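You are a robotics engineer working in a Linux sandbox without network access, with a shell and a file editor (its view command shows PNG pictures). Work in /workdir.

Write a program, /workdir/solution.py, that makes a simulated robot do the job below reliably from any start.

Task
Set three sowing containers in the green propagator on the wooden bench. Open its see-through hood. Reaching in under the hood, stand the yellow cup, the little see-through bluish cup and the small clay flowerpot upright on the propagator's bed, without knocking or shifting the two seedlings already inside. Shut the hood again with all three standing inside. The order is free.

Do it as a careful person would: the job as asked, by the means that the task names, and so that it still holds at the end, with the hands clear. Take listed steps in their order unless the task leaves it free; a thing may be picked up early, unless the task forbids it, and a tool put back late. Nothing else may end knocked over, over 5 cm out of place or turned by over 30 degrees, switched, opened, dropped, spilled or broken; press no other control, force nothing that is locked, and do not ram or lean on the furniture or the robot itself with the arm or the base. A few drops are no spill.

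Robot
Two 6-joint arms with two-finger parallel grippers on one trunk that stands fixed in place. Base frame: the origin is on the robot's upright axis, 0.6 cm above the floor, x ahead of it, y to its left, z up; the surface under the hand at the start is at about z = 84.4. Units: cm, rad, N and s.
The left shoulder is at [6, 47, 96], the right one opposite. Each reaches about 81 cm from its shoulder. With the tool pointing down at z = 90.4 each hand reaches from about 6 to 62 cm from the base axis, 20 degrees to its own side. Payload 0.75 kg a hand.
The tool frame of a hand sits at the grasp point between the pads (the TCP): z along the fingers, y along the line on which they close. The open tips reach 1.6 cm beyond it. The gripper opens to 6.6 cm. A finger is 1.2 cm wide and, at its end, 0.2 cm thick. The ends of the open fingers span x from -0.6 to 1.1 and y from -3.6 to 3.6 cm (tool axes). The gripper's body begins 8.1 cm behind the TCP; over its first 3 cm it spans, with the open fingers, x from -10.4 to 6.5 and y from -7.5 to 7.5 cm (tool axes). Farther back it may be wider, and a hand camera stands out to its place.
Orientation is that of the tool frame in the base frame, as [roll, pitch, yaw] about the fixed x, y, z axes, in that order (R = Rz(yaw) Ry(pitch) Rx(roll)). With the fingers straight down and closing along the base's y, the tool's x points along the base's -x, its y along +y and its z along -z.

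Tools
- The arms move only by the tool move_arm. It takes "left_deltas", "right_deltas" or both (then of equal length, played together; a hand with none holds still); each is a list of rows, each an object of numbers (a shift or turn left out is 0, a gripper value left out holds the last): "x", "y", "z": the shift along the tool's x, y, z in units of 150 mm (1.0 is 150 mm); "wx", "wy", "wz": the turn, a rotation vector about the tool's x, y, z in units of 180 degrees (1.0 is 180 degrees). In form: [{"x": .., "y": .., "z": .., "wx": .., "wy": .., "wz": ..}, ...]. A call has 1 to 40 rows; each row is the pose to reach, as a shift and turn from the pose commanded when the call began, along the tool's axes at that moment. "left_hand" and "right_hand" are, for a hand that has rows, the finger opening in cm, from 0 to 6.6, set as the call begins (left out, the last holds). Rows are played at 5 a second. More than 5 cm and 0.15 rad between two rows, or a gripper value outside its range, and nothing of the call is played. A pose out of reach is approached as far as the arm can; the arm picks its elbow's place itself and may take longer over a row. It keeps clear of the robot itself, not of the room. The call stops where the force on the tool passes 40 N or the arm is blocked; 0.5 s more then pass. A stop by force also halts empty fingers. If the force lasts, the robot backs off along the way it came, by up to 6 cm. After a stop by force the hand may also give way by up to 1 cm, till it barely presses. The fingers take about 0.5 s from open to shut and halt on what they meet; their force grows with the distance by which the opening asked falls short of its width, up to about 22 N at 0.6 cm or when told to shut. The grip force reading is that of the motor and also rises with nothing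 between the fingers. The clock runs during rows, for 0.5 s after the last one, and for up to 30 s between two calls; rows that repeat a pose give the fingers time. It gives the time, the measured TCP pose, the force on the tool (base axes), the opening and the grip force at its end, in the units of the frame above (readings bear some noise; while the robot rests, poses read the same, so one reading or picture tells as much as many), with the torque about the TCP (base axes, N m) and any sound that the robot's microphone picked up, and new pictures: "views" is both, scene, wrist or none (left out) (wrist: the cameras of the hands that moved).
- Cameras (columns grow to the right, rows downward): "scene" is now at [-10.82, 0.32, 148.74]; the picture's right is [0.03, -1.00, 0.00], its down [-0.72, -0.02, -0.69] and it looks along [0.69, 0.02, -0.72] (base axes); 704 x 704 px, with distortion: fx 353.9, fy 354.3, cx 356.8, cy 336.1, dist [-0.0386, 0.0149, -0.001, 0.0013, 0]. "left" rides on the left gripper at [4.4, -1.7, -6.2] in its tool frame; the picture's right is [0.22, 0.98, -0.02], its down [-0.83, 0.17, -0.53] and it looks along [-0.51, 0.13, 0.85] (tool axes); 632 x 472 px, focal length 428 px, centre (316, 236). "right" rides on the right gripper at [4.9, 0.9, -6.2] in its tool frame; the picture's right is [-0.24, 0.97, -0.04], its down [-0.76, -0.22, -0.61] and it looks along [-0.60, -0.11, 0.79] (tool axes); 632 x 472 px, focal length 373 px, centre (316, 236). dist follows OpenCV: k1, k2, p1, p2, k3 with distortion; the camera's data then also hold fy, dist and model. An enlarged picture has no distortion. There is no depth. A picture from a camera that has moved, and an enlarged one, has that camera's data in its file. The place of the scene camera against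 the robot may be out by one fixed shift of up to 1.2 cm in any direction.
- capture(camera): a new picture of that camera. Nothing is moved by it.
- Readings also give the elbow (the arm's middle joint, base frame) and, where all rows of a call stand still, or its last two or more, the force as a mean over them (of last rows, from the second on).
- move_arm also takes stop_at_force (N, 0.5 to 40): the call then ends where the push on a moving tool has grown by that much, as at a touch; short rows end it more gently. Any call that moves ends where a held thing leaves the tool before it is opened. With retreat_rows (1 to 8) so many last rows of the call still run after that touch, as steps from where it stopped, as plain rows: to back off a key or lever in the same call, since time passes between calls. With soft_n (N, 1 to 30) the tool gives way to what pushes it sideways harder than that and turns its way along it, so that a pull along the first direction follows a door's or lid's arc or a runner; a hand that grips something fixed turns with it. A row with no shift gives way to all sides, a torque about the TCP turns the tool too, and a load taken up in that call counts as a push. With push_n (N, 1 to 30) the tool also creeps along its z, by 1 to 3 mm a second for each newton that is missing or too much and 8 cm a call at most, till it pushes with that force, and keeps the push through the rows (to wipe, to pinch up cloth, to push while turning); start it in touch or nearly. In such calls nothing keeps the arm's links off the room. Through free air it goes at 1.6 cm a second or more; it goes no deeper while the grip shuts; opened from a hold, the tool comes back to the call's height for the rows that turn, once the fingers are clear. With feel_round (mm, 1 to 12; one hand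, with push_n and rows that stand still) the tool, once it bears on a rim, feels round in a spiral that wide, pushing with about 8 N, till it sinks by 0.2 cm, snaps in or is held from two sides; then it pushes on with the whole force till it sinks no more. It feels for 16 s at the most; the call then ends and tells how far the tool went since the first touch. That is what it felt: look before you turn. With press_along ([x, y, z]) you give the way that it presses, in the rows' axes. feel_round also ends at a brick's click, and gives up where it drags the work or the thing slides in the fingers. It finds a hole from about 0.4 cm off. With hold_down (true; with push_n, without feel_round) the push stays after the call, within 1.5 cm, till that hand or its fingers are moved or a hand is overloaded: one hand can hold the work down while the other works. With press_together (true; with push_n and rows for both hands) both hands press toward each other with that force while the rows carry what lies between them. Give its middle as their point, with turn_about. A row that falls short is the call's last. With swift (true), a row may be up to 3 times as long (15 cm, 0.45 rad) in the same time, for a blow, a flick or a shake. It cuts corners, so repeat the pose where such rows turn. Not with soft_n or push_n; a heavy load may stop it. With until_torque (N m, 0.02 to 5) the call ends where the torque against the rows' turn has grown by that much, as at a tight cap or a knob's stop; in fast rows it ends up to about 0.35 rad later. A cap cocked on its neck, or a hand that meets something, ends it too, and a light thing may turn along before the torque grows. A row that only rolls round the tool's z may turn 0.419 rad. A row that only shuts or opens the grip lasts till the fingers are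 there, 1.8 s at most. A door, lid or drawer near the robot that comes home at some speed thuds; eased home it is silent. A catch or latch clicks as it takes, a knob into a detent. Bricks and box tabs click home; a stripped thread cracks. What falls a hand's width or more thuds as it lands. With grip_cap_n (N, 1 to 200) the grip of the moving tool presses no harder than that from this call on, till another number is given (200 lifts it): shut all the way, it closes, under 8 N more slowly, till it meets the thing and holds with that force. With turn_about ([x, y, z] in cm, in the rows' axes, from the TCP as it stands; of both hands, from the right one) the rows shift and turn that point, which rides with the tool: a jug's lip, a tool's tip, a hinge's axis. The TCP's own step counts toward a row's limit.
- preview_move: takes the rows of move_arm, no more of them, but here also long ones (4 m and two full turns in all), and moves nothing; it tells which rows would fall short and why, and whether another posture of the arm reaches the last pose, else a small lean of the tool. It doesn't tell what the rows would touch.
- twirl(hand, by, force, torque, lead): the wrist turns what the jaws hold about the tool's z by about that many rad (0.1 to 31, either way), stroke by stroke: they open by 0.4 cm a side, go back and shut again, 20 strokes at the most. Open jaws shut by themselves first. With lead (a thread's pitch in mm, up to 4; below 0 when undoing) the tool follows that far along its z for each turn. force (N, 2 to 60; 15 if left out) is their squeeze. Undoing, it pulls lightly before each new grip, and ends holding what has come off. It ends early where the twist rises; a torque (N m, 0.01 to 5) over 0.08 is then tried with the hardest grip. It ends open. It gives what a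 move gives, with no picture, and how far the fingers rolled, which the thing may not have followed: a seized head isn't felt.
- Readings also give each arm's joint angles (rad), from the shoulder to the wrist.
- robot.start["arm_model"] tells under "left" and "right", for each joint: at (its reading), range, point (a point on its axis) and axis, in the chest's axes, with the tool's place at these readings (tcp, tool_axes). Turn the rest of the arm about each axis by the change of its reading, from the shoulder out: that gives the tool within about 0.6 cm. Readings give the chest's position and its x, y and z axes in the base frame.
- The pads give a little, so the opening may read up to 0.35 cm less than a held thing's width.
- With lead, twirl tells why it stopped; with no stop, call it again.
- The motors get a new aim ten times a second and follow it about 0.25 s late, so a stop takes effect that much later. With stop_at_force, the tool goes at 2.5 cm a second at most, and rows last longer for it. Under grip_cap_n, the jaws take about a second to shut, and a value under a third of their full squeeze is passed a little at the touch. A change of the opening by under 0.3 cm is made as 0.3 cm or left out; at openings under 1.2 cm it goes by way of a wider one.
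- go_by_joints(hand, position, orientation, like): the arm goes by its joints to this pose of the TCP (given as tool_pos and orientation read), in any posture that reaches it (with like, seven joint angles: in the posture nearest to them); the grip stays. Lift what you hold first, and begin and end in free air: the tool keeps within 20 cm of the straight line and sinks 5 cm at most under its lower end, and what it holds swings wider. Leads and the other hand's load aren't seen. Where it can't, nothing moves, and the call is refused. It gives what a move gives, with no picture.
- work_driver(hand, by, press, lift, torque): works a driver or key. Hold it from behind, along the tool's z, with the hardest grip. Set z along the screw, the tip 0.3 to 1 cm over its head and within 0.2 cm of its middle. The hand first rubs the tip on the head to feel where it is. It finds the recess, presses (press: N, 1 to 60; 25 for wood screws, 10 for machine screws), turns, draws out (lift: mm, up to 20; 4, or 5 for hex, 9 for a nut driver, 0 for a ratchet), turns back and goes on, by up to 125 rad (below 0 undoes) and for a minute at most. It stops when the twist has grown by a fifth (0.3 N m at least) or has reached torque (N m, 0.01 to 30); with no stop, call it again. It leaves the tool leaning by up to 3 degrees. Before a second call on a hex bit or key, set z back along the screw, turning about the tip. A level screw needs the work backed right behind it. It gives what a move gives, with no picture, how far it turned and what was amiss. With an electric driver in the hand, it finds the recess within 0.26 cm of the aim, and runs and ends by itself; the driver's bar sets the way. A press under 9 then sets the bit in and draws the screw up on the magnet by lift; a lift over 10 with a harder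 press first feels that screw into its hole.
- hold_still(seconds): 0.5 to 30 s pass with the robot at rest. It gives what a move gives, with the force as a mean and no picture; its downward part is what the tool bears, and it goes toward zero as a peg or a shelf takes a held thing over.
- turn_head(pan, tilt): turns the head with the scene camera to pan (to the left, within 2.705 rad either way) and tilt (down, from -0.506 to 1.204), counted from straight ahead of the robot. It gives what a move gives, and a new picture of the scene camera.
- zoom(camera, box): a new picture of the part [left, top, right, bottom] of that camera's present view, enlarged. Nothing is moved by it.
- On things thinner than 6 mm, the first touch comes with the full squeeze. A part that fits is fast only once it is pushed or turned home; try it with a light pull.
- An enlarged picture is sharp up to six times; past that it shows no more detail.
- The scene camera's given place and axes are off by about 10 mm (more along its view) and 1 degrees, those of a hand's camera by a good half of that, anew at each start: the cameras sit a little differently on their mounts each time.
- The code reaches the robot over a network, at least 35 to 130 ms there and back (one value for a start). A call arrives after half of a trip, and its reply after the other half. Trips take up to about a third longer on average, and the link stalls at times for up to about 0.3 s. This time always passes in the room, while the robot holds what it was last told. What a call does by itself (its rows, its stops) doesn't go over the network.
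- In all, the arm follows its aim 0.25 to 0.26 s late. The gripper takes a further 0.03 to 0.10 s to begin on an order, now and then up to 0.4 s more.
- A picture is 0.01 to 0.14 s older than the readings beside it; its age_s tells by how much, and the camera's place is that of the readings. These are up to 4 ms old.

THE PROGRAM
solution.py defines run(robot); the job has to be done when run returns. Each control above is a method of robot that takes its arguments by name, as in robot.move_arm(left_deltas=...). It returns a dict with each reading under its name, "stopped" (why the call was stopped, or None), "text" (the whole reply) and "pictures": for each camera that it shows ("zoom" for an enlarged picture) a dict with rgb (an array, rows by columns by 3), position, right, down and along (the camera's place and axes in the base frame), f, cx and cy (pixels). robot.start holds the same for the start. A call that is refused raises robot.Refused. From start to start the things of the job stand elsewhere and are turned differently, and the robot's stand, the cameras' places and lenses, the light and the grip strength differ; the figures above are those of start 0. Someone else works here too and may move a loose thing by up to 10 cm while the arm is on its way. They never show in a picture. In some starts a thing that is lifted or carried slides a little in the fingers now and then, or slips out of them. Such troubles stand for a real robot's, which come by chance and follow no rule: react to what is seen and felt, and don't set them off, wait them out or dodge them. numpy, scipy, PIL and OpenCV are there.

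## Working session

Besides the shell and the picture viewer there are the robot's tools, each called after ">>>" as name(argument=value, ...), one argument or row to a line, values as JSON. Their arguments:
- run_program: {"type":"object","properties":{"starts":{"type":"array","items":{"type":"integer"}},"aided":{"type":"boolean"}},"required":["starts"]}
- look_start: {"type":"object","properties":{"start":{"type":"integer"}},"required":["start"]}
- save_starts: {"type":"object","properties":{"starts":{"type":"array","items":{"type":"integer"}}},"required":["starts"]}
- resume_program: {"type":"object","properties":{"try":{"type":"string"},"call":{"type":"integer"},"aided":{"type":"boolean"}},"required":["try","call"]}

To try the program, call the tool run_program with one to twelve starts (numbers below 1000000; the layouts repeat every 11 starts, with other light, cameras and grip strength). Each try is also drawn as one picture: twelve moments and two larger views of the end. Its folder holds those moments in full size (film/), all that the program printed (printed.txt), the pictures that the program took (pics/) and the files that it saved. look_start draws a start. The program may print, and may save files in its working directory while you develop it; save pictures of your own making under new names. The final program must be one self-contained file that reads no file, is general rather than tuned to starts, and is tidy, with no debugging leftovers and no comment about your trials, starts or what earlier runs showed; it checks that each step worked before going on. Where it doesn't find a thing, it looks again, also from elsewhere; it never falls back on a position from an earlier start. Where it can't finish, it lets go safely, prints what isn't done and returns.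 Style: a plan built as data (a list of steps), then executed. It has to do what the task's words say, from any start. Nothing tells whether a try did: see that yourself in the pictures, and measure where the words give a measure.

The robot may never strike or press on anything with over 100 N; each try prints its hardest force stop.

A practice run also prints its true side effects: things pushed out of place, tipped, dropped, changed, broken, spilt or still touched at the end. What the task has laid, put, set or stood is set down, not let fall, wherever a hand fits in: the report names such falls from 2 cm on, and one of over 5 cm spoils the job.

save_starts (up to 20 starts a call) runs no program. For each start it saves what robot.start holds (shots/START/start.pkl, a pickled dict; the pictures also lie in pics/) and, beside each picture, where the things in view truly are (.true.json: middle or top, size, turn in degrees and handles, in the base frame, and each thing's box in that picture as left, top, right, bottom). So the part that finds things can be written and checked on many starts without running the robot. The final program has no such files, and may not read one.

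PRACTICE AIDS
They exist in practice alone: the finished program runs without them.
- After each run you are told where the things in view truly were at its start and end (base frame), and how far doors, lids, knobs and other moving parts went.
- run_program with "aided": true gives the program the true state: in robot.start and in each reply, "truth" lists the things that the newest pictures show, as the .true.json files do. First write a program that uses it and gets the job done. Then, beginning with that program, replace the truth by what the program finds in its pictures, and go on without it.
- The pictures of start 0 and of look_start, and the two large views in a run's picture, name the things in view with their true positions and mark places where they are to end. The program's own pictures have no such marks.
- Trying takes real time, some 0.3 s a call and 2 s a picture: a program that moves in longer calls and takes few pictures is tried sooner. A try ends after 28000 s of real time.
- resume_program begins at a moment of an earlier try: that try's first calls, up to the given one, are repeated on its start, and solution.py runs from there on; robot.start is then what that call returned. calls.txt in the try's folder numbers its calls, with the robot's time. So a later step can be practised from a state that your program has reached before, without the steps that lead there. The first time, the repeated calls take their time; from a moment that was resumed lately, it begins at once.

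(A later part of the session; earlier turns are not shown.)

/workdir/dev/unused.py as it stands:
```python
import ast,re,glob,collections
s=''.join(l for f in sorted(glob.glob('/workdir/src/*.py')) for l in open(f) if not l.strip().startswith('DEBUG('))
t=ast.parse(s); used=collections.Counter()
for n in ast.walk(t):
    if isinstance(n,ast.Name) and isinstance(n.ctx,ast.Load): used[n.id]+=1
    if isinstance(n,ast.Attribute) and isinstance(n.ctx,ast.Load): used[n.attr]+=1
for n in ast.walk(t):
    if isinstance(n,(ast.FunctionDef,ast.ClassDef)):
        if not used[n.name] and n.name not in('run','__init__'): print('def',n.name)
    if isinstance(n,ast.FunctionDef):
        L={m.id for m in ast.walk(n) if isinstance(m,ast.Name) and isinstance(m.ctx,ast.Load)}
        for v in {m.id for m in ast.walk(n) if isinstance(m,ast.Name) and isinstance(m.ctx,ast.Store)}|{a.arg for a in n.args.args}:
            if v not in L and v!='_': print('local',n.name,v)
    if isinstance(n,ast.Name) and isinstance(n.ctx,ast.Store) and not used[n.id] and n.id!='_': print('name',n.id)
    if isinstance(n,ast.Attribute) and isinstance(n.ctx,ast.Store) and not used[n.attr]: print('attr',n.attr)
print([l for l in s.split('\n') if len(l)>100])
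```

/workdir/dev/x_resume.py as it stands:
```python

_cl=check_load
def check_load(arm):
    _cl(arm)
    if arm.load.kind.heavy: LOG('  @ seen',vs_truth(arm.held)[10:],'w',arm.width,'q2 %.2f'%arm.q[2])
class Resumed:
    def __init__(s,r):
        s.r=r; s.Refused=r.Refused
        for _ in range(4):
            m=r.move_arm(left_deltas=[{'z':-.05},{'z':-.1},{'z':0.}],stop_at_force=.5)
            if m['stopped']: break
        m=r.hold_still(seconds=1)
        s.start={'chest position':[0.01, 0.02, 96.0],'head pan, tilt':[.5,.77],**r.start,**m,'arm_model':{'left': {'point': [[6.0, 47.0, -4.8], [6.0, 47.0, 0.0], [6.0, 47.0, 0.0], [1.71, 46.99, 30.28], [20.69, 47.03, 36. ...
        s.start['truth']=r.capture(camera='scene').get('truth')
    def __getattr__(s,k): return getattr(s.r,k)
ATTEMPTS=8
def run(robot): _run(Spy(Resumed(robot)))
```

```bash
cd /workdir && d=$(ls -dt runs/*/ | head -1); echo $d; grep -h "@\|TROUBLE\|planned\|STOPPED\|# route\|unsettled\|!!" $d/debug.txt | cut -c1-200 | head -24
```

```text
runs/035_start213/
  # TROUBLE Couldn't plan the next steps: the clay flowerpot can't be brought to a free place on the bed. 
  # TROUBLE Couldn't plan the next steps: the clay flowerpot can't be brought to a free place on the bed. 
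  # planned yellow cup l 8.0 [-4.2 13.2] lean 49 flip 0
  # planned clay flowerpot l 46.4 [-1.5 -7.2] lean 41 flip 1 via (l 35.0 [ 10. -41.] lean 58 flip 1 CANT)
  # planned bluish cup l 2.2 [ -6.6 -14.4] lean 33 flip 1
  !! call 131 move_arm yellow drinking cup moved [ -4.61 -34.14   5.2 ] -> [ -4.32 -34.03   5.5 ] 8 tools [ -8.4 -35.5  10.1] [ -41.49 -159.17   23.06]
  # TROUBLE Couldn't carry it to the bed: the yellow cup has slid to the fingertips. 
  # route left [[-7.0, -31.0, 0.0], [-7.0, -31.0, 0.0], [-7.0, -31.0, 1.0], [-7.0, -31.0, 1.0], [-7.0, -31.0, 1.0], [-7.0, -31.0, 1.0]]
  !! call 139 move_arm yellow drinking cup moved [ -5.67 -32.79   7.2 ] -> [ -5.7  -34.49   5.2 ] 0 tools [-10.47 -32.85  11.35] [ -41.49 -159.17   23.06]
  # planned yellow cup l 8.3 [-4.2 13.2] lean 49 flip 1
  # planned clay flowerpot l 45.8 [-1.5 -7.2] lean 41 flip 1 via (l 34.4 [ 10. -41.] lean 58 flip 1 CANT)
  # planned bluish cup l 2.1 [ -6.6 -14.4] lean 33 flip 1
  # route left [[-6.0, -34.0, 1.0], [-9.0, -29.0, 7.0], [-7.0, -18.0, 8.0], [-7.0, -10.0, 8.0], [-14.0, -4.0, 7.0], [-16.0, 1.0, 8.0], [-16.0, 6.0, 7.0], [-10.0, 11.0, 7.0]]
  !! call 199 move_arm small clay flowerpot moved [ 38.87 -23.05   3.4 ] -> [ 39.42 -21.83   7.5 ] 59 tools [ 34.14 -23.73   5.45] [ -41.5  -159.2    23.12]
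  @ seen  [ 39.04 -22.45   7.23] tilt 54 | true-est [0.38 0.53 0.97] tilt 59 dr 0.01 w 0.58 q2 0.88
  # route left [[42.0, -23.0, 5.0], [39.0, -26.0, 6.0], [35.0, -28.0, 7.0], [30.0, -31.0, 8.0], [25.0, -33.0, 8.0], [19.0, -35.0, 9.0], [15.0, -37.0, 8.0], [11.0, -40.0, 2.0]]
  @ seen  [ 26.87 -31.58  10.96] tilt 31 | true-est [0.72 0.36 0.94] tilt 41 dr 0.01 w 0.58 q2 1.11
  @ seen  [ 10.02 -40.76   4.88] tilt 2 | true-est [ 1.06 -0.04  0.42] tilt 16 dr 0.01 w 0.58 q2 1.37
  !! call 208 move_arm small clay flowerpot moved [ 11.08 -40.91   4.  ] -> [ 10.94 -40.01   3.6 ] 5 tools [  6.62 -40.69   7.12] [ -41.5  -159.2    23.12]
  !! call 209 move_arm small clay flowerpot moved [ 10.94 -40.01   3.6 ] -> [ 11.24 -40.     3.4 ] 0 tools [  6.58 -40.67   7.12] [ -41.5  -159.2    23.12]
  !! call 232 move_arm small clay flowerpot moved [ 11.24 -40.     3.4 ] -> [ 11.13 -39.7    3.5 ] 3 tools [  8.97 -36.57   5.92] [ -41.5  -159.2    23.12]
  @ seen  [ 10.84 -38.9    4.77] tilt 4 | true-est [ 0.47 -0.3  -0.17] tilt 7 dr 0.01 w 0.7 q2 1.77
  # route left [[11.0, -39.0, 1.0], [3.0, -38.0, 3.0], [-3.0, -35.0, 3.0], [-9.0, -30.0, 3.0], [-9.0, -26.0, 5.0], [-7.0, -21.0, 8.0], [-6.0, -13.0, 7.0], [-3.0, -8.0, 8.0]]
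  @ seen  [ -4.4  -34.14   6.6 ] tilt 0 | true-est [ 0.4  -0.38 -0.2 ] tilt 3 dr 0.01 w 0.7 q2 2.31
```

```bash
cd /workdir && cat build.sh && ls src dev dev/old && grep -n "MOST_SETBACKS" -r src
```

```text
#!/bin/bash
# build.sh [experiment]: with an experiment or "debug", keeps the debugging hooks
cd /workdir
if [ -z "$1" ]; then cat src/*.py | grep -v '^ *DEBUG(' > solution.py
elif [ "$1" = debug ]; then cat src/*.py dev/x_common.py > solution.py
else cat src/*.py dev/x_common.py "$1" > solution.py; fi
python3 -c "import ast;ast.parse(open('solution.py').read())" && wc -l solution.py
dev:
c1.py
cal6.pkl
cal8.pkl
cal9.pkl
cal_truth.pkl
carriesa.pkl
carriesb.pkl
carriesc.pkl
core0.py
dark.py
e1.py
e2.py
e3.py
ed.py
exp1.py
exp2.py
f1.py
f2.py
f3.py
f4.py
f5.py
f6.py
far.py
fing6.pkl
fing8.pkl
fing9.pkl
fuzz.py
fuzz2.py
g1.py
g2.py
g3.py
g4.py
g5.py
g6.py
g7.py
h1.py
h2.py
h3.py
h4.py
h5.py
h6.py
h7.py
held.py
held2.py
held3.py
held4.py
k1.py
k10.py
k11.py
k2.py
k3.py
k4.py
k5.py
k6.py
k7.py
k8.py
k9.py
load.py
m1.py
m2.py
m3.py
m4.py
mk_held.py
old
r1.py
r2.py
ready.py
rep.py
sim.py
unused.py
v1.py
v2.py
x_cant.py
x_common.py
x_drop.py
x_resume.py

dev/old:
a_geometry.py
b_vision.py
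c_things.py
solution_022.py
solution_026.py
solution_032.py
src_032
x_common.py

src:
a_geometry.py
b_vision.py
c_things.py
d_arm.py
e_route.py
f_find.py
g_calibrate.py
h_pots.py
i_survey.py
j_choose.py
k_act.py
l_run.py
src/i_survey.py:6:MOST_SETBACKS = 3
src/i_survey.py:27:        return [kind for kind in CONTAINERS if self.setbacks[kind] < MOST_SETBACKS]
```

```bash
cd /workdir && ./build.sh && python dev/unused.py; awk 'length>100' solution.py | head; grep -n -i "debug\|truth" solution.py; cat src/i_survey.py src/l_run.py
```

```text
2432 solution.py
[]
# --------------------------------------------------------------------------------------
# Steps that look: what is known about the job, and how it is found out
# --------------------------------------------------------------------------------------

PARKED = np.array([1.75, 0.15, 1.3, 0, 1.7, 0])
MOST_SETBACKS = 3


class Job:
    """The robot, and all that it has found out."""

    def __init__(self, robot):
        self.robot = robot
        self.arms = left, right = Arm(robot, "left"), Arm(robot, "right")
        left.other, right.other = right, left
        self.head = Head(robot, self.arms)
        self.scene, self.surveyed = None, False
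        self.views = []            # of the bench, since it was last surveyed
        self.free = False          # the cells over the bench that have been seen through
        self.trying = ()           # the grasp to shun if the step at hand fails
        self.confirmed = set()     # the containers that a hand has seen stand on the bed
        self.setbacks = Counter()  # for each container

    @property
    def kinds(self):
        """The containers that haven't been given up."""
        return [kind for kind in CONTAINERS if self.setbacks[kind] < MOST_SETBACKS]

    @property
    def ready_arms(self):
        return [arm for arm in self.arms if arm.wood is not None]

    def note(self, **changes):
        self.scene = replace(self.scene, **changes)

    def note_clutter(self):
        for view in self.views:
            self.free = self.free | seen_through(view, self.scene, Clutter.centres())
        self.note(clutter=map_clutter(self.free))

    def learn_from(self, trouble):
        """Shuns a grasp that failed; after a setback, the bench is to be mapped more closely."""
        if self.trying:
            self.note(awkward=self.scene.awkward + self.trying)
        self.trying = ()
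        if isinstance(trouble, Setback):
            self.setbacks[trouble.kind] += 1
            self.surveyed = False
            self.note(clutter_allowance=self.scene.clutter_allowance / 3)


def parking_joints(arm):
    return PARKED * [SIDES[arm.side], 1, 1, 1, 1, 1]


def swing_arms_aside(job):
    """Raises the arms and swings them out of the head's view, away from the bench."""
    for arm in job.arms:
        parked = parking_joints(arm)
        stops = [arm.q, RAISED, np.r_[parked[0], RAISED[1:]], parked]
        if np.abs(arm.q - parked).max() > 0.1:
            arm.follow(np.vstack([joint_line(a, b) for a, b in zip(stops, stops[1:])]), 20.0)


def park(job, *arms):
    for arm in arms:
        if np.abs(arm.q - parking_joints(arm)).max() > 0.1:
            go(arm, parking_joints(arm), job.scene, 4.0)


def locate_propagator(job):
    scene = Scene(find_propagator(job.head))
    for y in (-60, -20):
        job.head.aim(np.array([0, y, 0]))
        job.views.append(job.head.wide_view())
    job.scene = scene
    job.note_clutter()


def calibrate_arms(job):
    """Calibrates both arms, and finds the seedlings in the same pictures."""
    looks = []
    for arm in job.arms:
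        views = calibrate(arm, job.scene)
        DEBUG('calibrated', arm.side, arm.errors, len(arm.sightings))
        park(job, arm)
        tones = [wood_tone(view, job.scene.hood_angle) for view in views]
        tones = [tone for tone in tones if tone is not None]
        arm.wood = np.median(tones, 0) if tones else None
        looks += views
    if not job.ready_arms:
        raise Trouble("the hands' cameras don't make out the propagator")
    job.views += looks
    nearest = sorted(looks, key=lambda view: length(view.eye))[:8]
    job.note(seedlings=seedlings_in(nearest + [job.head.close_view(np.array([0, 0, 8]), 24)]))
    DEBUG('seedlings', [(p.foot, round(p.radius, 2)) for p in job.scene.seedlings])


def overlook(job, point):
    """A view of a point on the bench from the nearer hand, or None if it can't get one."""
    for arm in sorted(job.ready_arms, key=lambda arm: length(arm.root(arm.errors)[:3, 3] - point)):
        poses = viewing_poses(arm, job.scene, point, (-np.pi, np.pi), (0.7, 1.25), (26, 40))
        eyes = arm.camera(poses)[:, :3, 3]
        sight = point + (eyes - point) * np.linspace(0.1, 0.6, 6)[:, None, None]
        behind_hood = box_distance(local(hood_frame(job.scene.hood_angle), sight),
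                                   HOOD_LOW, HOOD_HIGH).min(0, initial=9) < 2
        costs = behind_hood - unit(eyes - point)[:, Z] + 0.1 * joint_distance(arm.q, poses)
        if len(poses):
            park(job, arm.other)
            go(arm, poses[np.argmin(costs)], job.scene, 5.0)
            arm.grip(WIDE_OPEN, 2)
            return arm.view()
    return None


def search_points(job, kind):
    """Where a container was last seen, if at all, and the points at which to look for it."""
    known = [pot for pot in job.scene.containers.values() if pot.kind == kind]
    return known, [pot.foot for pot in known] + [np.array([5.0, y, 0.0]) for y in (-30, -60, 0)]


def search_by_head(job, kind):
    """Yields what the head takes for a container, each with how sure that is."""
    known, points = search_points(job, kind)
    for point in points:
        job.head.aim(point)
        view = job.head.wide_view()
        wood = wood_tone(view, job.scene.hood_angle)
        for guess in [] if wood is None else known + container_guesses(view, kind, wood):
            close = job.head.close_view(guess.middle, 11)
            yield examine(without_nearer_pots(close, guess, job.scene), guess, wood)


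def search_by_hands(job, kind):
    """Yields what the hands' cameras take for a container, each with how sure that is."""
    known, points = search_points(job, kind)
    for point in points:
        view = overlook(job, point)
        wood = view and wood_tone(view, job.scene.hood_angle)
        for guess in [] if wood is None else known + container_guesses(view, kind, wood):
            yield examine(without_nearer_pots(view, guess, job.scene), guess, wood)


def find_container(job, kind):
    """Looks where it was last seen, then all over, then from the hands."""
    most, best = 0.0, None
    for search, enough in ((search_by_head, (SURE + LIKELY) / 2), (search_by_hands, LIKELY)):
        for sureness, pot in search(job, kind):
            DEBUG('examined', pot, round(sureness, 2))
            most, best = (sureness, pot) if sureness > most else (most, best)
            if most > SURE:
                break
        park(job, *job.arms)
        if most > enough:
            job.scene = job.scene.with_pot(best)
            return
    raise Setback(kind, "is nowhere to be seen")


def seems_gone(job, pot):
    """Whether the head has a clear view of a container's place, and doesn't see it there."""
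    view = without_nearer_pots(job.head.close_view(pot.middle, 11), pot, job.scene)
    found, fit = fit_pot(view, pot, pot_spread(0.5))
    DEBUG('still there', found, round(fit.support, 2), round(fit.visible, 2), length(found.foot - pot.foot).round(2))
    return fit.visible > 0.45 and (fit.support < 0.42 or length(found.foot - pot.foot) > 1.8)


def look_for_container(job, kind):
    """Finds a container, unless it is still where it was seen to stand on the bed."""
    if kind not in job.confirmed or seems_gone(job, job.scene.containers[kind]):
        job.confirmed.discard(kind)
        find_container(job, kind)


def check_containers(job, but=None):
    """Makes sure that the containers are still where they were last seen."""
    pots = [job.scene.containers[kind] for kind in job.kinds if kind != but]
    if pots:
        job.head.aim(np.mean([pot.foot for pot in pots], 0))
    for pot in pots:
        if seems_gone(job, pot):
            park(job, *job.arms)
            find_container(job, pot.kind)
            found = job.scene.containers[pot.kind]
            if length(found.foot - pot.foot) > 1.8 or is_set(found) != is_set(pot):
                raise Trouble(f"the {pot.kind.name} has moved")


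def look_round_containers(job):
    """Finds out how much room there is round the containers."""
    pots = sorted(job.scene.containers.values(), key=lambda pot: pot.foot[Y])
    job.views += filter(None, [overlook(job, pot.middle) for pot in pots if not is_set(pot)])
    job.note_clutter()
    DEBUG('clutter', job.scene)
    job.views, job.surveyed = [], True
    park(job, *job.arms)


def look_at_hood(job):
    job.head.aim(np.array([0, -10, 5]))
    job.note(hood_angle=measure_hood(job.head))
    DEBUG('hood', round(np.degrees(job.scene.hood_angle), 1))


# --------------------------------------------------------------------------------------
# The plan
# --------------------------------------------------------------------------------------

ATTEMPTS = 12


class Step:
    """One thing to do: what it is called, and the action with its arguments."""

    def __init__(self, title, action, *arguments):
        self.title, self.action, self.arguments = title, action, arguments


def looking_plan(job):
    """How to find out how things stand, and what is left of getting to know the bench."""
    plan = []
    if not job.scene:
        plan += [Step("swing the arms aside", swing_arms_aside),
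                 Step("find the propagator", locate_propagator)]
    if not (job.scene and job.scene.seedlings):
        plan += [Step("calibrate the arms and find the seedlings", calibrate_arms)]
    plan += [Step("take the hands clear", park, *job.arms), Step("look at the hood", look_at_hood)]
    plan += [Step(f"find the {kind.name}", look_for_container, kind) for kind in job.kinds]
    if not job.surveyed:
        plan += [Step("look round the containers", look_round_containers)]
    return plan


def hood_steps(scene, angle):
    title = "open the hood" if angle else "shut the hood"
    return [] if hood_is_at(scene, angle) else [Step(title, swing_hood, angle)]


def moving_steps(kind, move):
    where = "the bed" if move.spot[Z] else "a handier place on the bench"
    return (moving_steps(kind, move.stopover) if move.stopover else []) + [
        Step("check where the containers are", check_containers),
        Step(f"pick up the {kind.name}", pick_up, move.arm, kind, move.spot),
        Step(f"carry it to {where}", carry, move.arm, kind, move.spot),
        Step("stand it there", set_down, move.arm, kind, move.spot)]


def work_plan(job):
    """What is left of the job, as things were last seen."""
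    scene, arms, plan = job.scene, job.ready_arms, []
    kinds = [kind for kind in job.kinds if not is_set(scene.containers[kind])]
    if kinds:
        open_angle = scene.hood_angle if hood_is_at(scene, HOOD_OPEN) else HOOD_OPEN - 0.01
        for kind in kinds:
            move = rescue_move(arms, scene.containers[kind], replace(scene, hood_angle=open_angle))
            if move:
                plan += hood_steps(scene, HOOD_SHUT) + moving_steps(kind, move)
                scene = replace(scene, hood_angle=HOOD_SHUT)
                scene = scene.with_pot(scene.containers[kind].at(shift(*move.spot)))
        plan += hood_steps(scene, HOOD_OPEN)
        scene = replace(scene, hood_angle=open_angle)
        for pot, move in choose_moves(arms, [scene.containers[kind] for kind in kinds], scene):
            DEBUG('planned', pot.kind.name, desc(move))
            plan += moving_steps(pot.kind, move)
        plan += [Step("take the hands clear", park, *job.arms),
                 Step("check that they all stand on the bed", check_containers)]
    return plan + hood_steps(scene, HOOD_SHUT)


def unloading_plan(job):
    """How to stand a pot that is still in a hand on the nearest free place."""
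    plan = []
    for arm in job.arms:
        spot = nearest_rest(arm, job.scene) if arm.load and arm.width > EMPTY_WIDTH else None
        if spot is not None:
            plan += [Step("carry it to the nearest free place", carry, arm, arm.load.kind, spot),
                     Step("stand it there", set_down, arm, arm.load.kind, spot)]
    return plan


def releasing_plan(job):
    plan = [Step("let go", let_go, arm) for arm in job.arms if arm.engaged]
    return plan + ([Step("take the hands clear", park, *job.arms)] if job.scene else [])


def execute(job, planner):
    """Builds a plan and carries it out step by step; tells whether every step worked."""
    title = "plan the next steps"
    try:
        for step in planner(job):
            title = step.title
            DEBUG('STEP', step.title, job)
            step.action(job, *step.arguments)
        return True
    except (Trouble, job.robot.Refused, ValueError, cv2.error) as trouble:
        print(f"Couldn't {title}: {trouble}.")
        DEBUG('TROUBLE', f"Couldn't {title}: {trouble}.", '' if isinstance(trouble, Trouble) else __import__('traceback').format_exc())
        job.learn_from(trouble)
        return False


def left_undone(job):
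    pots = job.scene.containers if job.scene else {}
    undone = [f"the {kind.name} isn't standing on the bed" for kind in CONTAINERS
              if not (kind in job.kinds and kind in pots and is_set(pots[kind]))]
    if job.scene and not hood_is_at(job.scene, HOOD_SHUT):
        undone.append("the hood isn't shut")
    return undone


def run(robot):
    job = Job(robot)
    for _ in range(ATTEMPTS):
        if execute(job, looking_plan) and execute(job, work_plan):
            break
        execute(job, unloading_plan)
        execute(job, releasing_plan)
    undone = left_undone(job)
    print(f"Not done: {'; '.join(undone)}." if undone else "All three stand under the shut hood.")
```

```bash
cd /workdir && cat src/j_choose.py
```

```text
# --------------------------------------------------------------------------------------
# Choosing grips and places. A container is pinched by its wall, one finger inside, with
# the hand leaning back so that it passes under the open hood. One that is too far off
# for that is pinched by its near wall, at a cant, and tips into line with the fingers.
# --------------------------------------------------------------------------------------

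PINCH_OPENING, BACK_OFF, LIFT = 3.0, 3.5, 1.4
FINGER_TIP = np.array([0.25, 0.0, 1.6])
TIP_HALF_WIDTH, FINGER_TAPER = 0.55, 0.3
HEADINGS = np.radians(np.arange(-180, 180, 15))

# Each pinch: the side of the pot, and the hand's lean, roll and cant.
PINCHES = [*itertools.product((1, -1), np.radians([15, 25, 33, 41, 49, 58]), (0, np.pi), [0]),
           *itertools.product([1], [0], (0, np.pi), np.radians([45, 56]))]
STOPOVER_COST, AWKWARD_COST, LOW_CAMERA_COST, FRONT_WAY_COST, NO_WAY_COST = 7, 8, 1, 3, 50
CANT_COST = 60


@dataclass
class Move:
    """A way to take a pot and stand it on a spot."""
    cost: float
    spot: np.ndarray
    arm: Arm = None
    grasp: np.ndarray = None  # the tool's frame in the pot's
    cant: np.ndarray = None   # how the pot moves in the tool's frame as the fingers shut
    stopover: object = None   # a move that has to bring the pot within reach first


def pinch_depth(pot, lean):
    """How far below the rim a leaning fingertip fits, with the finger clear of the wall."""
    chord = 1.2 * (pot.radius - pot.kind.wall) - 2 * TIP_HALF_WIDTH * np.cos(lean)
    return np.clip(chord / np.tan(lean + FINGER_TAPER) - TIP_HALF_WIDTH * np.sin(lean), 0.6, 2.2)


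def pinch_frame(pot, side, lean, roll, cant):
    """The tool's frame, in the pot's, with the fingers on either side of the wall."""
    depth = FINGER_TIP[Z] if cant else pinch_depth(pot, lean)
    ahead = 0.3 * min((depth + TIP_HALF_WIDTH * np.sin(lean)) * np.tan(lean + FINGER_TAPER),
                      pot.radius)
    z0, r0, z1, r1 = pot.kind.profile[-1]
    taper = np.arctan2((r1 - r0) * pot.radius, (z1 - z0) * pot.height)
    return (shift(0, side * (pot.radius - pot.kind.wall / 2 - 0.1), pot.height)
            @ turn(X, -side * taper) @ shift(ahead, 0, -depth) @ turn(Y, np.pi - lean)
            @ turn(Z, roll) @ shift(*-FINGER_TIP))


def cant_frame(side, roll, cant):
    """The open tool in a pinch's frame: swung outward about the rim, its inner finger over it."""
    outward = side * np.cos(roll) * np.sign(cant)
    return turn(X, outward * cant) @ shift(y=outward * (PINCH_OPENING / 2 - 0.45))


def tightness(gap):
    """What a narrow gap costs."""
    return np.where(gap > 0.5, 7 / np.clip(gap, 0.5, 5) ** 2, np.inf)


def posture_cost(q):
    """What it costs to come near a straight wrist, a stretched elbow or a joint's end."""
    spare = np.minimum(q - JOINT_RANGE[:, 0], JOINT_RANGE[:, 1] - q).min(-1)
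    spare = np.minimum(spare - 0.04, q[..., 4] - BENT_WRIST)
    stretch = 28 * np.maximum(STRETCHED_ELBOW - 0.05 - q[..., 2], 0)
    return np.where(spare > 0, 40 * np.maximum(0.25 - spare, 0) ** 2 + stretch, np.inf)


def holding_cost(arm, tools, scene):
    """What it costs to have the hand at tool frames, lifted and backed off; and the joints."""
    flat = tools.reshape(-1, 4, 4)
    costs = np.zeros(len(flat))
    for tool in scene.awkward:
        costs += AWKWARD_COST * ((length(flat[:, :3, 3] - tool[:3, 3]) < 3)
                                 & ((flat * tool)[:, :3, :3].sum((1, 2)) > 2.8))
    clear = flat @ shift(z=-BACK_OFF)
    for frames in (flat, shift(z=LIFT) @ flat, clear, drawn_back(clear, 3, 0.5)):
        left = np.isfinite(costs)
        q = arm.joints(frames[left])
        costs[left] = np.maximum(costs[left], posture_cost(q)
                                 + tightness(arm.clearance(q, scene, PINCH_OPENING)))
    return costs.reshape(tools.shape[:-2]), np.nan_to_num(arm.joints(tools))


def turning_cost(start, end):
    """What a carry costs; the wrist can't roll past its end with the pot upright."""
    change = end - start
    roll = np.maximum(np.abs(change[..., 3] + change[..., 5]), np.abs(change[..., 3]))
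    return np.where(roll < 2.8, 0.5 * joint_distance(start, end) + 0.1 * roll ** 3, np.inf)


def weakness(pot):
    """What it costs to rely on each of the pinches."""
    _, leans, rolls, cants = np.array(PINCHES).T[..., None]
    return (2 * (2.2 - pinch_depth(pot, leans)) ** 2 + LOW_CAMERA_COST * (rolls == 0)
            + (110 if pot.kind.heavy else 60) * np.maximum(leans - 0.87, 0) + CANT_COST * cants)


def ways_to_take(arm, frame, grasps, scene):
    """The costs and joints for grasps of a pot, and the grasps: turned a bit if all are hard."""
    ways = []
    for nudge in np.radians([0, 5, -5]):
        nudged = turn(Z, nudge) @ grasps
        ways.append((*holding_cost(arm, frame @ nudged, scene), nudged))
        if ways[0][0].min() < 2:
            break
    best = np.argmin([costs for costs, _, _ in ways], 0)
    return [np.array(values)[(best, *np.indices(best.shape))] for values in zip(*ways)]


def moves_to(arms, pot, spots, scene, stopovers=()):
    """For each spot, the best move of a pot to it: straight, or by way of a stopover."""
    scene = scene.without(pot.kind)
    grasps = turn(Z, HEADINGS) @ np.array([pinch_frame(pot, *pinch) for pinch in PINCHES])[:, None]
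    cants = np.array([cant_frame(side, roll, cant) for side, _, roll, cant in PINCHES])
    risks = weakness(pot) * np.where(spots[:, Z, None, None] > 0, 1, 0.3)
    moves = [Move(np.inf, spot) for spot in spots]
    for arm in arms:
        leaving = None
        for stopover in (None, *stopovers):
            start = shift(*stopover.spot) if stopover else pot.frame
            taking, here, taken = ways_to_take(arm, start, grasps @ cants[:, None], scene)
            taking += STOPOVER_COST + stopover.cost if stopover else 0
            if not np.isfinite(taking).any():
                continue
            if leaving is None:
                leaving, there = holding_cost(arm, shift(*spots.T)[:, None, None] @ grasps, scene)
            for index in np.flatnonzero(np.isfinite(leaving).any((1, 2))):
                carrying = turning_cost(here[:, None], there[index, :, :, None])
                costs = taking + risks[index] + (leaving[index, :, :, None] + carrying).min(1)
                best = np.unravel_index(np.argmin(costs), costs.shape)
                if costs[best] < moves[index].cost:
                    moves[index] = Move(costs[best], spots[index], arm, taken[best], cants[best[0]],
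                                        stopover)
    return moves


def stopovers_at(arms, pot, spots, scene):
    """The moves that can stand a pot on these spots of the bench for the time being."""
    spots = np.reshape(spots, (-1, 3))
    spots = spots[gap_to_pots(pot, spots, scene) > 3]
    return [move for move in moves_to(arms, pot, spots, scene) if move.arm]


def handy_stopovers(arms, pot, now, then):
    """For each arm, the move that stands the pot now where that arm takes it best then."""
    spots = grid(np.arange(-14, 12, 4), np.arange(-65, 50, 4), [0])
    moves = stopovers_at(arms, pot, spots[(now.clutter.room(spots) > pot.radius + 2.5)
                                          & (base_distance(spots) > pot.radius + 3)], now)
    spots = np.reshape([move.spot for move in moves], (-1, 3))
    grasps = np.array([pinch_frame(pot, *pinch) for pinch in PINCHES if pinch[1] > 0.5])
    tools = shift(*spots.T)[:, None, None] @ turn(Z, HEADINGS) @ grasps[:, None]
    found = []
    for arm in arms:
        taking = holding_cost(arm, tools, then.without(pot.kind))[0].min(2)
        costs = (np.minimum(taking, 20).mean(1) + taking.min(1) + 0.05 * length(spots)
                 + [move.cost for move in moves])
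        if np.isfinite(costs).any():
            found.append(moves[np.argmin(costs)])
    return found


def rescue_move(arms, pot, opened):
    """The move that fetches a pot forward while the hood is shut, if the open one bars it."""
    def cheapest(now):
        return min(handy_stopovers(arms, pot, now, opened), key=lambda move: move.cost,
                   default=Move(np.inf, None))

    if pot.middle[X] < 0 or not 0 < base_distance(pot.middle * [1, 1, 0]) < 35:
        return None
    move = cheapest(replace(opened, hood_angle=0.0))
    barred = cheapest(opened.without(*CONTAINERS)).cost > move.cost + STOPOVER_COST
    return move if barred else None


def gap_to_hood(pot, spots):
    """How near the swinging hood comes to the pot on each spot."""
    wall = spots[:, None] + pot.rings(count=16)
    return np.min([hood_distance(wall, a).min(1) for a in np.linspace(0, HOOD_OPEN, 25)], 0)


def is_set(pot):
    """Whether a pot stands upright on the bed, where the hood can be shut over it."""
    return (pot.tilt < 0.15 and abs(pot.foot[Z] - BED_HEIGHT) < 1
            and (np.abs(pot.foot[:2]) + pot.foot_radius < BED_HALF + 0.3).all()
            and gap_to_hood(pot, pot.foot[None])[0] > 0.3)


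def narrowness(pot, spots, scene):
    """What it costs to have a pot stand on each spot of the bed."""
    return (tightness(gap_to_hood(pot, spots) - 0.2)
            + tightness(gap_to_pots(pot, spots, scene) - 0.3))


def bed_spots(pot, scene):
    spots = grid(np.r_[-7.4:-4:0.8, -3:7:1.5], np.arange(-15.6, 15.7, 1.2), [BED_HEIGHT])
    return spots[np.isfinite(narrowness(pot, spots, scene))]


def entry_cost(pot, spot, scene):
    """What the way between the others to a spot costs: over the bed, round its front, or none."""
    for foremost, cost in ((0.5 - BED_HALF[X], 0), (-22, FRONT_WAY_COST)):
        xs, ys = np.arange(foremost, 8, 0.5), np.arange(-21, 17.1, 0.5)
        places = grid(xs, ys, [BED_HEIGHT])
        lanes, _ = ndimage.label((gap_to_pots(pot, places, scene) > 0.7).reshape(len(xs), len(ys)))
        lane = lanes.flat[np.argmin(length(places - spot))]
        if lane > 0 and lane == lanes[0, 0]:
            return cost
    return NO_WAY_COST


def arrangements(pots, choices, scene):
    """One move of its choices for each pot, with their cost: the best unlike sets first."""
    shapes = np.where(np.eye(len(pots)), -1, 1)
    spots = [np.reshape([move.spot for move in moves], (*shape, 3))
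             for moves, shape in zip(choices, shapes)]
    total = sum(np.reshape(narrowness(pot, these.reshape(-1, 3), scene)
                           + [move.cost for move in moves], shape)
                for pot, these, moves, shape in zip(pots, spots, choices, shapes))
    for (a, here), (b, there) in itertools.combinations(zip(pots, spots), 2):
        total = total + tightness(length(here - there) - a.radius - b.radius - 0.2)
    while np.isfinite(total).any():
        best = np.unravel_index(np.argmin(total), total.shape)
        moves = [moves[index] for moves, index in zip(choices, best)]
        yield total[best], moves
        total[sum(length(these - move.spot) for these, move in zip(spots, moves)) < 6] = np.inf


def best_order(arms, pots, spots, scene, stops):
    """The cost of the best order for pots with given spots, and their moves in that order."""
    def worked_out(order):
        state = scene
        for done, index in enumerate(order):
            pot, spot = pots[index], spots[index]
            key = index, frozenset(order[:done])
            if key not in known:
                stopovers = stopovers_at(arms, pot, stops[index], state)
                known[key], = moves_to(arms, pot, spot[None], state, stopovers)
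                known[key].cost += entry_cost(pot, spot, state)
            yield pot, known[key]
            state = state.with_pot(pot.at(shift(*spot)))

    def cost(moves):
        return sum(move.cost + 0.02 * rank * move.spot[X] for rank, (_, move) in enumerate(moves))

    known = {}
    best = min((list(worked_out(order)) for order in itertools.permutations(range(len(pots)))),
               key=cost)
    return cost(best), best


def choose_moves(arms, pots, scene):
    """The pots in the best order, each with its move to the bed."""
    emptied, choices, stops = scene.without(*[pot.kind for pot in pots]), [], []
    for pot in pots:
        stopovers = [move for now in (scene, emptied)
                     for move in handy_stopovers(arms, pot, now, now)]
        stops.append(np.unique([move.spot for move in stopovers], axis=0))
        moves = moves_to(arms, pot, bed_spots(pot, scene), emptied, stopovers)
        choices.append([move for move in moves if move.arm])
        if not choices[-1]:
            raise Setback(pot.kind, "can't be brought to a free place on the bed")
    best, lowest = None, np.inf
    for rough_cost, moves in itertools.islice(arrangements(pots, choices, scene), 16):
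        if rough_cost > lowest - 1:
            break
        cost, ordered = best_order(arms, pots, [move.spot for move in moves], scene, stops)
        cost += rough_cost - sum(move.cost for move in moves)
        DEBUG('arrangement', round(rough_cost, 1), round(cost, 1))
        if cost < lowest:
            best, lowest = ordered, cost
    if best is None:
        raise Setback(pots[0].kind, "doesn't fit in with the others where the hands reach")
    return best
```

```bash
cd /workdir && cat src/k_act.py
```

```text
# --------------------------------------------------------------------------------------
# Steps that act
# --------------------------------------------------------------------------------------

FORK_OPENING, FORK_HOLD, FORK_BACK_OFF, FORK_PLAY = 3.5, 1.5, 5.0, np.radians(1.2)
HOOD_SHUT_WITHIN, HOOD_OPEN_WITHIN = np.radians(1.2), np.radians(2.5)
HOOD_SHUT = 0.0
UPRIGHT_TURNS = np.array([turn(Z, heading) @ turn(X, roll) @ turn(Y, pitch) for heading, roll, pitch
                          in grid(np.radians(np.arange(0, 360, 7.5)), *[(-0.08, 0, 0.08)] * 2)])


def hood_is_at(scene, angle):
    return abs(scene.hood_angle - angle) < (HOOD_OPEN_WITHIN if angle else HOOD_SHUT_WITHIN)


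def choose_swing(job, angles):
    """The arm and tool frames that best carry the handle loosely between the fingers."""
    bar = spread_over(hood_frame(angles), HANDLE[None])[:, 0]
    options = []
    for arm, low, high, heading, roll in itertools.product(
            job.ready_arms, np.radians([15, 30, 42]), np.radians([35, 50, 60]),
            np.radians(np.arange(-30, 31, 10)), (np.pi / 2, -np.pi / 2)):
        tools = (shift(*bar.T) @ turn(Y, np.interp(angles, [0, HOOD_OPEN], [low, high]))
                 @ turn(Z, heading) @ turn(Y, np.pi / 2) @ turn(Z, roll) @ shift(x=-FINGER_TIP[X]))
        q, backed_off = arm.joints(tools), arm.joints(tools @ shift(z=-FORK_BACK_OFF))
        cost = posture_cost(np.vstack([q, backed_off[[0, -1]]])).max()
        if np.isfinite(cost) and is_smooth(q):
            gap = min(arm.clearance(backed_off[[i]], replace(job.scene, hood_angle=angles[i]),
                                    FORK_OPENING)[0] for i in (0, len(q) // 2, -1))
            cost += tightness(gap) + 4 * abs(heading) + 2 * (abs(low - 0.5) + abs(high - 0.85))
            options.append((cost, arm, tools))
    cost, arm, tools = min(options, key=itemgetter(0), default=(np.inf, None, None))
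    DEBUG('swing', len(options), cost)
    if not np.isfinite(cost):
        raise Trouble("the hood's handle is out of reach")
    return arm, tools


def swing_hood(job, angle):
    """Opens or shuts the hood by its handle, and checks where it has got to."""
    on_bed = [pot for pot in job.scene.containers.values() if pot.middle[Z] > BED_HEIGHT
              and base_distance(pot.middle * [1, 1, 0]) <= 0]
    if angle < job.scene.hood_angle and not all(map(is_set, on_bed)):
        raise Trouble("a container is in the hood's way")
    overshoot = FORK_PLAY if angle else -FORK_PLAY
    park(job, *job.arms)
    arm, tools = choose_swing(job, np.linspace(job.scene.hood_angle, angle + overshoot, 25))
    arm.opening = FORK_OPENING
    go(arm, arm.joints(tools[0] @ shift(z=-FORK_BACK_OFF)), job.scene)
    arm.settle(tools[0] @ shift(z=-FORK_BACK_OFF))
    arm.engaged = True
    arm.slide(tools[0])
    arm.grip(FORK_HOLD)
    path = arm.joints(tools)
    if not (arm.follow(path[:-3], 6.0, free=False) and arm.follow(path[-3:], 2.0, free=False)):
        raise Trouble(f"the hood jammed: {arm.reading['stopped']}")
    DEBUG('swung', arm.reading[arm.side + '_wrist_force'], arm.reading['text'][-150:] if 'sound' in arm.reading['text'] else '')
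    job.note(hood_angle=angle)
    arm.grip(FORK_OPENING)
    arm.slide(tools[-1] @ shift(z=-FORK_BACK_OFF))
    arm.engaged = False
    park(job, arm)
    look_at_hood(job)
    if not hood_is_at(job.scene, angle):
        raise Trouble(f"the hood stands at {np.degrees(job.scene.hood_angle):.0f} degrees")


def look_from_hand(arm, guesses, spread):
    """The pot where the hand's camera shows it, near one of the guesses; or None.

    A held pot that fits none of them well is sought by its silhouette, too.
    """
    def judged(guess):
        pot, fit = fit_pot(view, guess, spread)
        change = motion_of(inverse(guesses[0].frame @ rim) @ pot.frame @ rim)
        oddness = dot(change[:3] ** 2, stiffness) + min(0.5 * length(change[3:]), 0.08)
        return fit.support * overlap(view, colour, pot) - oddness, pot

    rim, stiffness = shift(z=guesses[0].height), [0.05, 0.05, 0.02] if arm.load else [0.01] * 3
    view = arm.view(coarse=True)
    colour = likeness(view, guesses[0].kind, arm.wood)
    view.tone = np.dstack([view.tone, np.float32(0.3 * colour)])
    sureness, pot = best = max(map(judged, guesses), key=itemgetter(0))
    if arm.load and sureness < SURE:
        others = [judged(guess) for guess in best_silhouettes(view, colour, pot, arm.tool())
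                  if overlap(view, colour, guess) > overlap(view, colour, pot) + 0.08]
        sureness, pot = max([best, *others], key=itemgetter(0))
    DEBUG('from hand', pot, round(sureness, 2), 1)
    return pot if sureness > 0.25 else None


def reach_for(job, arm, kind, spot):
    """Brings the open hand before a container, following it if it has been moved.

    Returns the pot as the hand sees it, and the move to make.
    """
    for _ in range(5):
        pot = job.scene.containers[kind]
        move, = moves_to([arm], pot, spot[None], job.scene)
        DEBUG('move', desc(move))
        if move.arm is None:
            raise Trouble(f"the {arm.side} hand can't take the {kind.name} where it is")
        arm.opening = PINCH_OPENING
        ready = move.grasp @ shift(z=-BACK_OFF)
        job.trying = (pot.frame @ move.grasp,)
        go(arm, arm.joints(pot.frame @ ready), job.scene)
        check_containers(job, but=kind)
        go(arm, arm.joints(pot.frame @ ready), job.scene)
        arm.settle(pot.frame @ ready)
        spread = pot_spread(0.6, 0.2) if pot.tilt < 1 else LYING_SPREAD / 2
        seen = look_from_hand(arm, [pot], spread)
        if seen is None:
            DEBUG('lost')
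            break
        job.scene = job.scene.with_pot(seen)
        if length(seen.middle - pot.middle) < 1.0:
            arm.settle(seen.frame @ ready)
            return seen, move
    raise Trouble(f"the {kind.name} isn't where it seemed to be")


def check_load(arm):
    """Measures how the pot lies in the fingers; it may have swung or slid down in them."""
    slid = [arm.load.at(arm.tool() @ arm.taken @ shift(z=-down)) for down in (0, 0.8, 1.6)]
    held = look_from_hand(arm, slid + [arm.held], PINCHED_SPREAD)
    if held:
        arm.load = held.at(inverse(arm.tool()) @ held.frame)
    pinched = held and arm.load.distance(FINGER_TIP) < 0.1
    if arm.width < EMPTY_WIDTH and not pinched:
        raise Trouble(f"the {arm.load.kind.name} isn't in the fingers")


def pick_up(job, arm, kind, spot):
    park(job, arm.other)
    job.confirmed.discard(kind)
    pot, move = reach_for(job, arm, kind, spot)
    grasp, arm.engaged = move.grasp, True
    arm.slide(pot.frame @ grasp)
    arm.settle(pot.frame @ grasp)
    arm.grip(0.0, 7)
    DEBUG('gripped', pot, arm.width)
    arm.pinched = inverse(arm.tool()) @ pot.frame @ turn(Z, np.arctan2(-grasp[X, 3], grasp[Y, 3]))
    arm.cant = motion_of(move.cant)
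    arm.load = pot.at(arm.taken)
    arm.slide(shift(z=LIFT) @ pot.frame @ grasp, 4.0)
    check_load(arm)
    DEBUG('lifted', arm.width)


def ways_to_stand(arm, spot, turns, scene, worst=np.inf):
    """The tool frames, best first, that stand the held pot on a spot in one of these turns."""
    tilts = np.arccos(np.clip(turns[:, Z, Z], -1, 1))
    tools = (shift(*spot) @ shift(z=arm.load.foot_radius * np.sin(tilts) / 2) @ turns
             @ inverse(arm.load.frame))
    costs, joints = holding_cost(arm, tools, scene)
    costs += turning_cost(arm.q, joints) + (tilts / 0.06) ** 2
    DEBUG('stand costs', np.sort(costs)[:3], tilts[np.argsort(costs)[:3]])
    return tools[np.argsort(costs)[:(costs < worst).sum()]]


def nearest_rest(arm, scene):
    """The nearest spot of the bench or the bed on which the held pot can be stood, or None."""
    pot, scene = arm.held, scene.without(arm.load.kind)
    spots = ground_under(pot.foot + grid(*[np.arange(-20, 20.1)] * 2, [0]))
    on_bed = (np.abs(spots[:, :2]) + pot.foot_radius < BED_HALF - 0.5).all(1)
    on_bench = np.minimum(base_distance(spots), scene.clutter.room(spots)) > pot.radius + 1
    spots = spots[(on_bed | on_bench) & (gap_to_pots(pot, spots, scene) > 1.2)]
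    for index in peaks(spots, -length(spots - pot.foot), min(len(spots), 20), 2.5):
        if len(ways_to_stand(arm, spots[index], UPRIGHT_TURNS, scene, 8.0)):
            return spots[index]
    return None


def carry_route(arm, spot, scene):
    """The way on which the held pot comes to hang upright just over a spot."""
    tools = ways_to_stand(arm, spot, UPRIGHT_TURNS, scene)
    for slack, tool in itertools.product((0.1, 0.5, 1), tools[:12:4]):
        goal = arm.joints(shift(z=LIFT) @ tool)
        route = (level_route(arm, goal, scene, 1.7, slack) if arm.held.tilt < 0.6
                 else free_route(arm, goal, scene, 3.0, slack))
        DEBUG('carry route', slack, route is not None)
        if route is not None:
            return route
    raise Trouble(f"there is no way to its place for the {arm.load.kind.name}")


def is_slipping_out(arm):
    """Whether the held pot has slid so far that only the fingertips still have its rim."""
    was, now = (arm.load.height - local(frame, FINGER_TIP)[Z]
                for frame in (arm.taken, arm.load.frame))
    return now < min(was - 0.65, 0.5)


def stretches_of(arm, route):
    """A route, cut where the hold is to be checked: now and then, and before exposed parts."""
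    safe = exposure((arm.tool(route) @ arm.load.frame)[:, :3, 3]) < 8
    cuts = [0]
    for index in range(len(route) - 10):
        if safe[index] and index - cuts[-1] > (25 if safe[index + 1] else 10):
            cuts.append(index)
    return np.split(route, cuts[1:])


def carry(job, arm, kind, spot):
    """Carries the pot stretch by stretch, and finds a new way if it slides in the fingers."""
    scene = job.scene.without(kind)
    for _ in range(5):
        rest = nearest_rest(arm, scene) if is_slipping_out(arm) else None
        if rest is not None and length(rest - arm.held.foot) < length(spot - arm.held.foot) - 6:
            raise Trouble(f"the {kind.name} has slid to the fingertips")
        route, load = carry_route(arm, spot, scene), arm.load
        DEBUG('route', arm.side, (arm.tool(route) @ arm.load.frame)[::len(route) // 8 + 1, :3, 3].round(0).tolist())
        job.trying = ()
        stretches = stretches_of(arm, route)
        while stretches and length(arm.load.middle - load.middle) < 0.6:
            travel(arm, stretches.pop(0), scene, 10.0)
            check_load(arm)
        if not stretches:
            return
    raise Trouble(f"the {kind.name} keeps sliding in the fingers")


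def set_down(job, arm, kind, spot):
    """Stands the held pot on the spot under it, lets go, and checks how it stands."""
    hanging = shift(*-arm.held.foot) @ arm.held.frame
    upright = turn(Z, np.arctan2(hanging[Y, X], hanging[X, X]))
    tilts = frame_of(np.linspace(0, 1, 5)[:, None] * motion_of(hanging @ inverse(upright)))
    tools = ways_to_stand(arm, spot, tilts @ upright, job.scene.without(kind))
    tool = tools[0] if len(tools) else shift(*spot) @ hanging @ inverse(arm.load.frame)
    pot = arm.load.at(shift(*spot) @ upright)
    arm.settle(shift(z=LIFT / 2) @ tool)
    arm.slide(shift(z=-0.1) @ tool, 2.5, free=False)
    DEBUG('lowered', pot, (arm.tool() - tool)[:3, 3])
    arm.load, job.scene = None, job.scene.with_pot(pot)
    arm.grip(PINCH_OPENING / 2)
    arm.grip(PINCH_OPENING)
    DEBUG('released', pot)
    arm.slide(tool @ shift(z=-BACK_OFF))
    arm.engaged = False
    seen = look_from_hand(arm, [pot], pot_spread(0.6, 0.15))
    if seen is None:
        raise Trouble(f"the {kind.name} doesn't stand where it was set down")
    job.scene = job.scene.with_pot(seen)
    if is_set(seen):
        job.confirmed.add(kind)
    elif spot[Z] > 0:
        raise Trouble(f"the {kind.name} doesn't stand well on the bed")


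def let_go(job, arm):
    """Lowers what a hand holds onto whatever is under it, opens the hand and draws it back."""
    pot, is_empty = arm.load and arm.held, arm.width < EMPTY_WIDTH
    arm.load, arm.engaged = None, False
    if pot:
        job.scene = job.scene.with_pot(pot)
    if not is_empty:
        if pot and pot.drop[Z, 3] < 0:
            arm.slide(pot.drop @ arm.tool(), 2.5, free=False)
        arm.grip(PINCH_OPENING)
    arm.slide(arm.tool() @ shift(z=-BACK_OFF), free=False)
```

```bash
cd /workdir && sed -i 's/^MOST_SETBACKS = 3/MOST_SETBACKS = 4/' src/i_survey.py && ./build.sh && cp solution.py dev/old/solution_036.py && cp -r src dev/old/src_036 && python -c "import solution; print('ok')" && grep -n "open(\|pickle\|np.load" solution.py; head -40 solution.py
```

```text
2432 solution.py
ok
"""Stands three sowing containers in the propagator and shuts its hood over them.

The head finds the propagator, and the hands' pictures of it calibrate the arms. From what is
seen, a plan is built as a list of steps (see the last section): open the hood; for each
container pick it up, carry it in and stand it on the bed; shut the hood. Every step checks its
result. If one fails, the hands set down what they hold, and the robot looks and plans anew.
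"""

import copy
import itertools
from collections import Counter
from dataclasses import dataclass, field, replace
from operator import itemgetter

import cv2
import numpy as np
from scipy import ndimage, special
from scipy.sparse import csgraph
from scipy.spatial.transform import Rotation

# --------------------------------------------------------------------------------------
# Frames (4 x 4 matrices, singly or in stacks; cm and rad)
# --------------------------------------------------------------------------------------

X, Y, Z = 0, 1, 2


def turn(axis, angle):
    """The frame turned about one of its axes."""
    angle = np.asarray(angle, float)
    frame = np.tile(np.eye(4), angle.shape + (1, 1))
    i, j = (axis + 1) % 3, (axis + 2) % 3
    frame[..., i, i] = frame[..., j, j] = np.cos(angle)
    frame[..., j, i] = np.sin(angle)
    frame[..., i, j] = -frame[..., j, i]
    return frame


def shift(x=0.0, y=0.0, z=0.0):
    """The frame shifted along its axes."""
```

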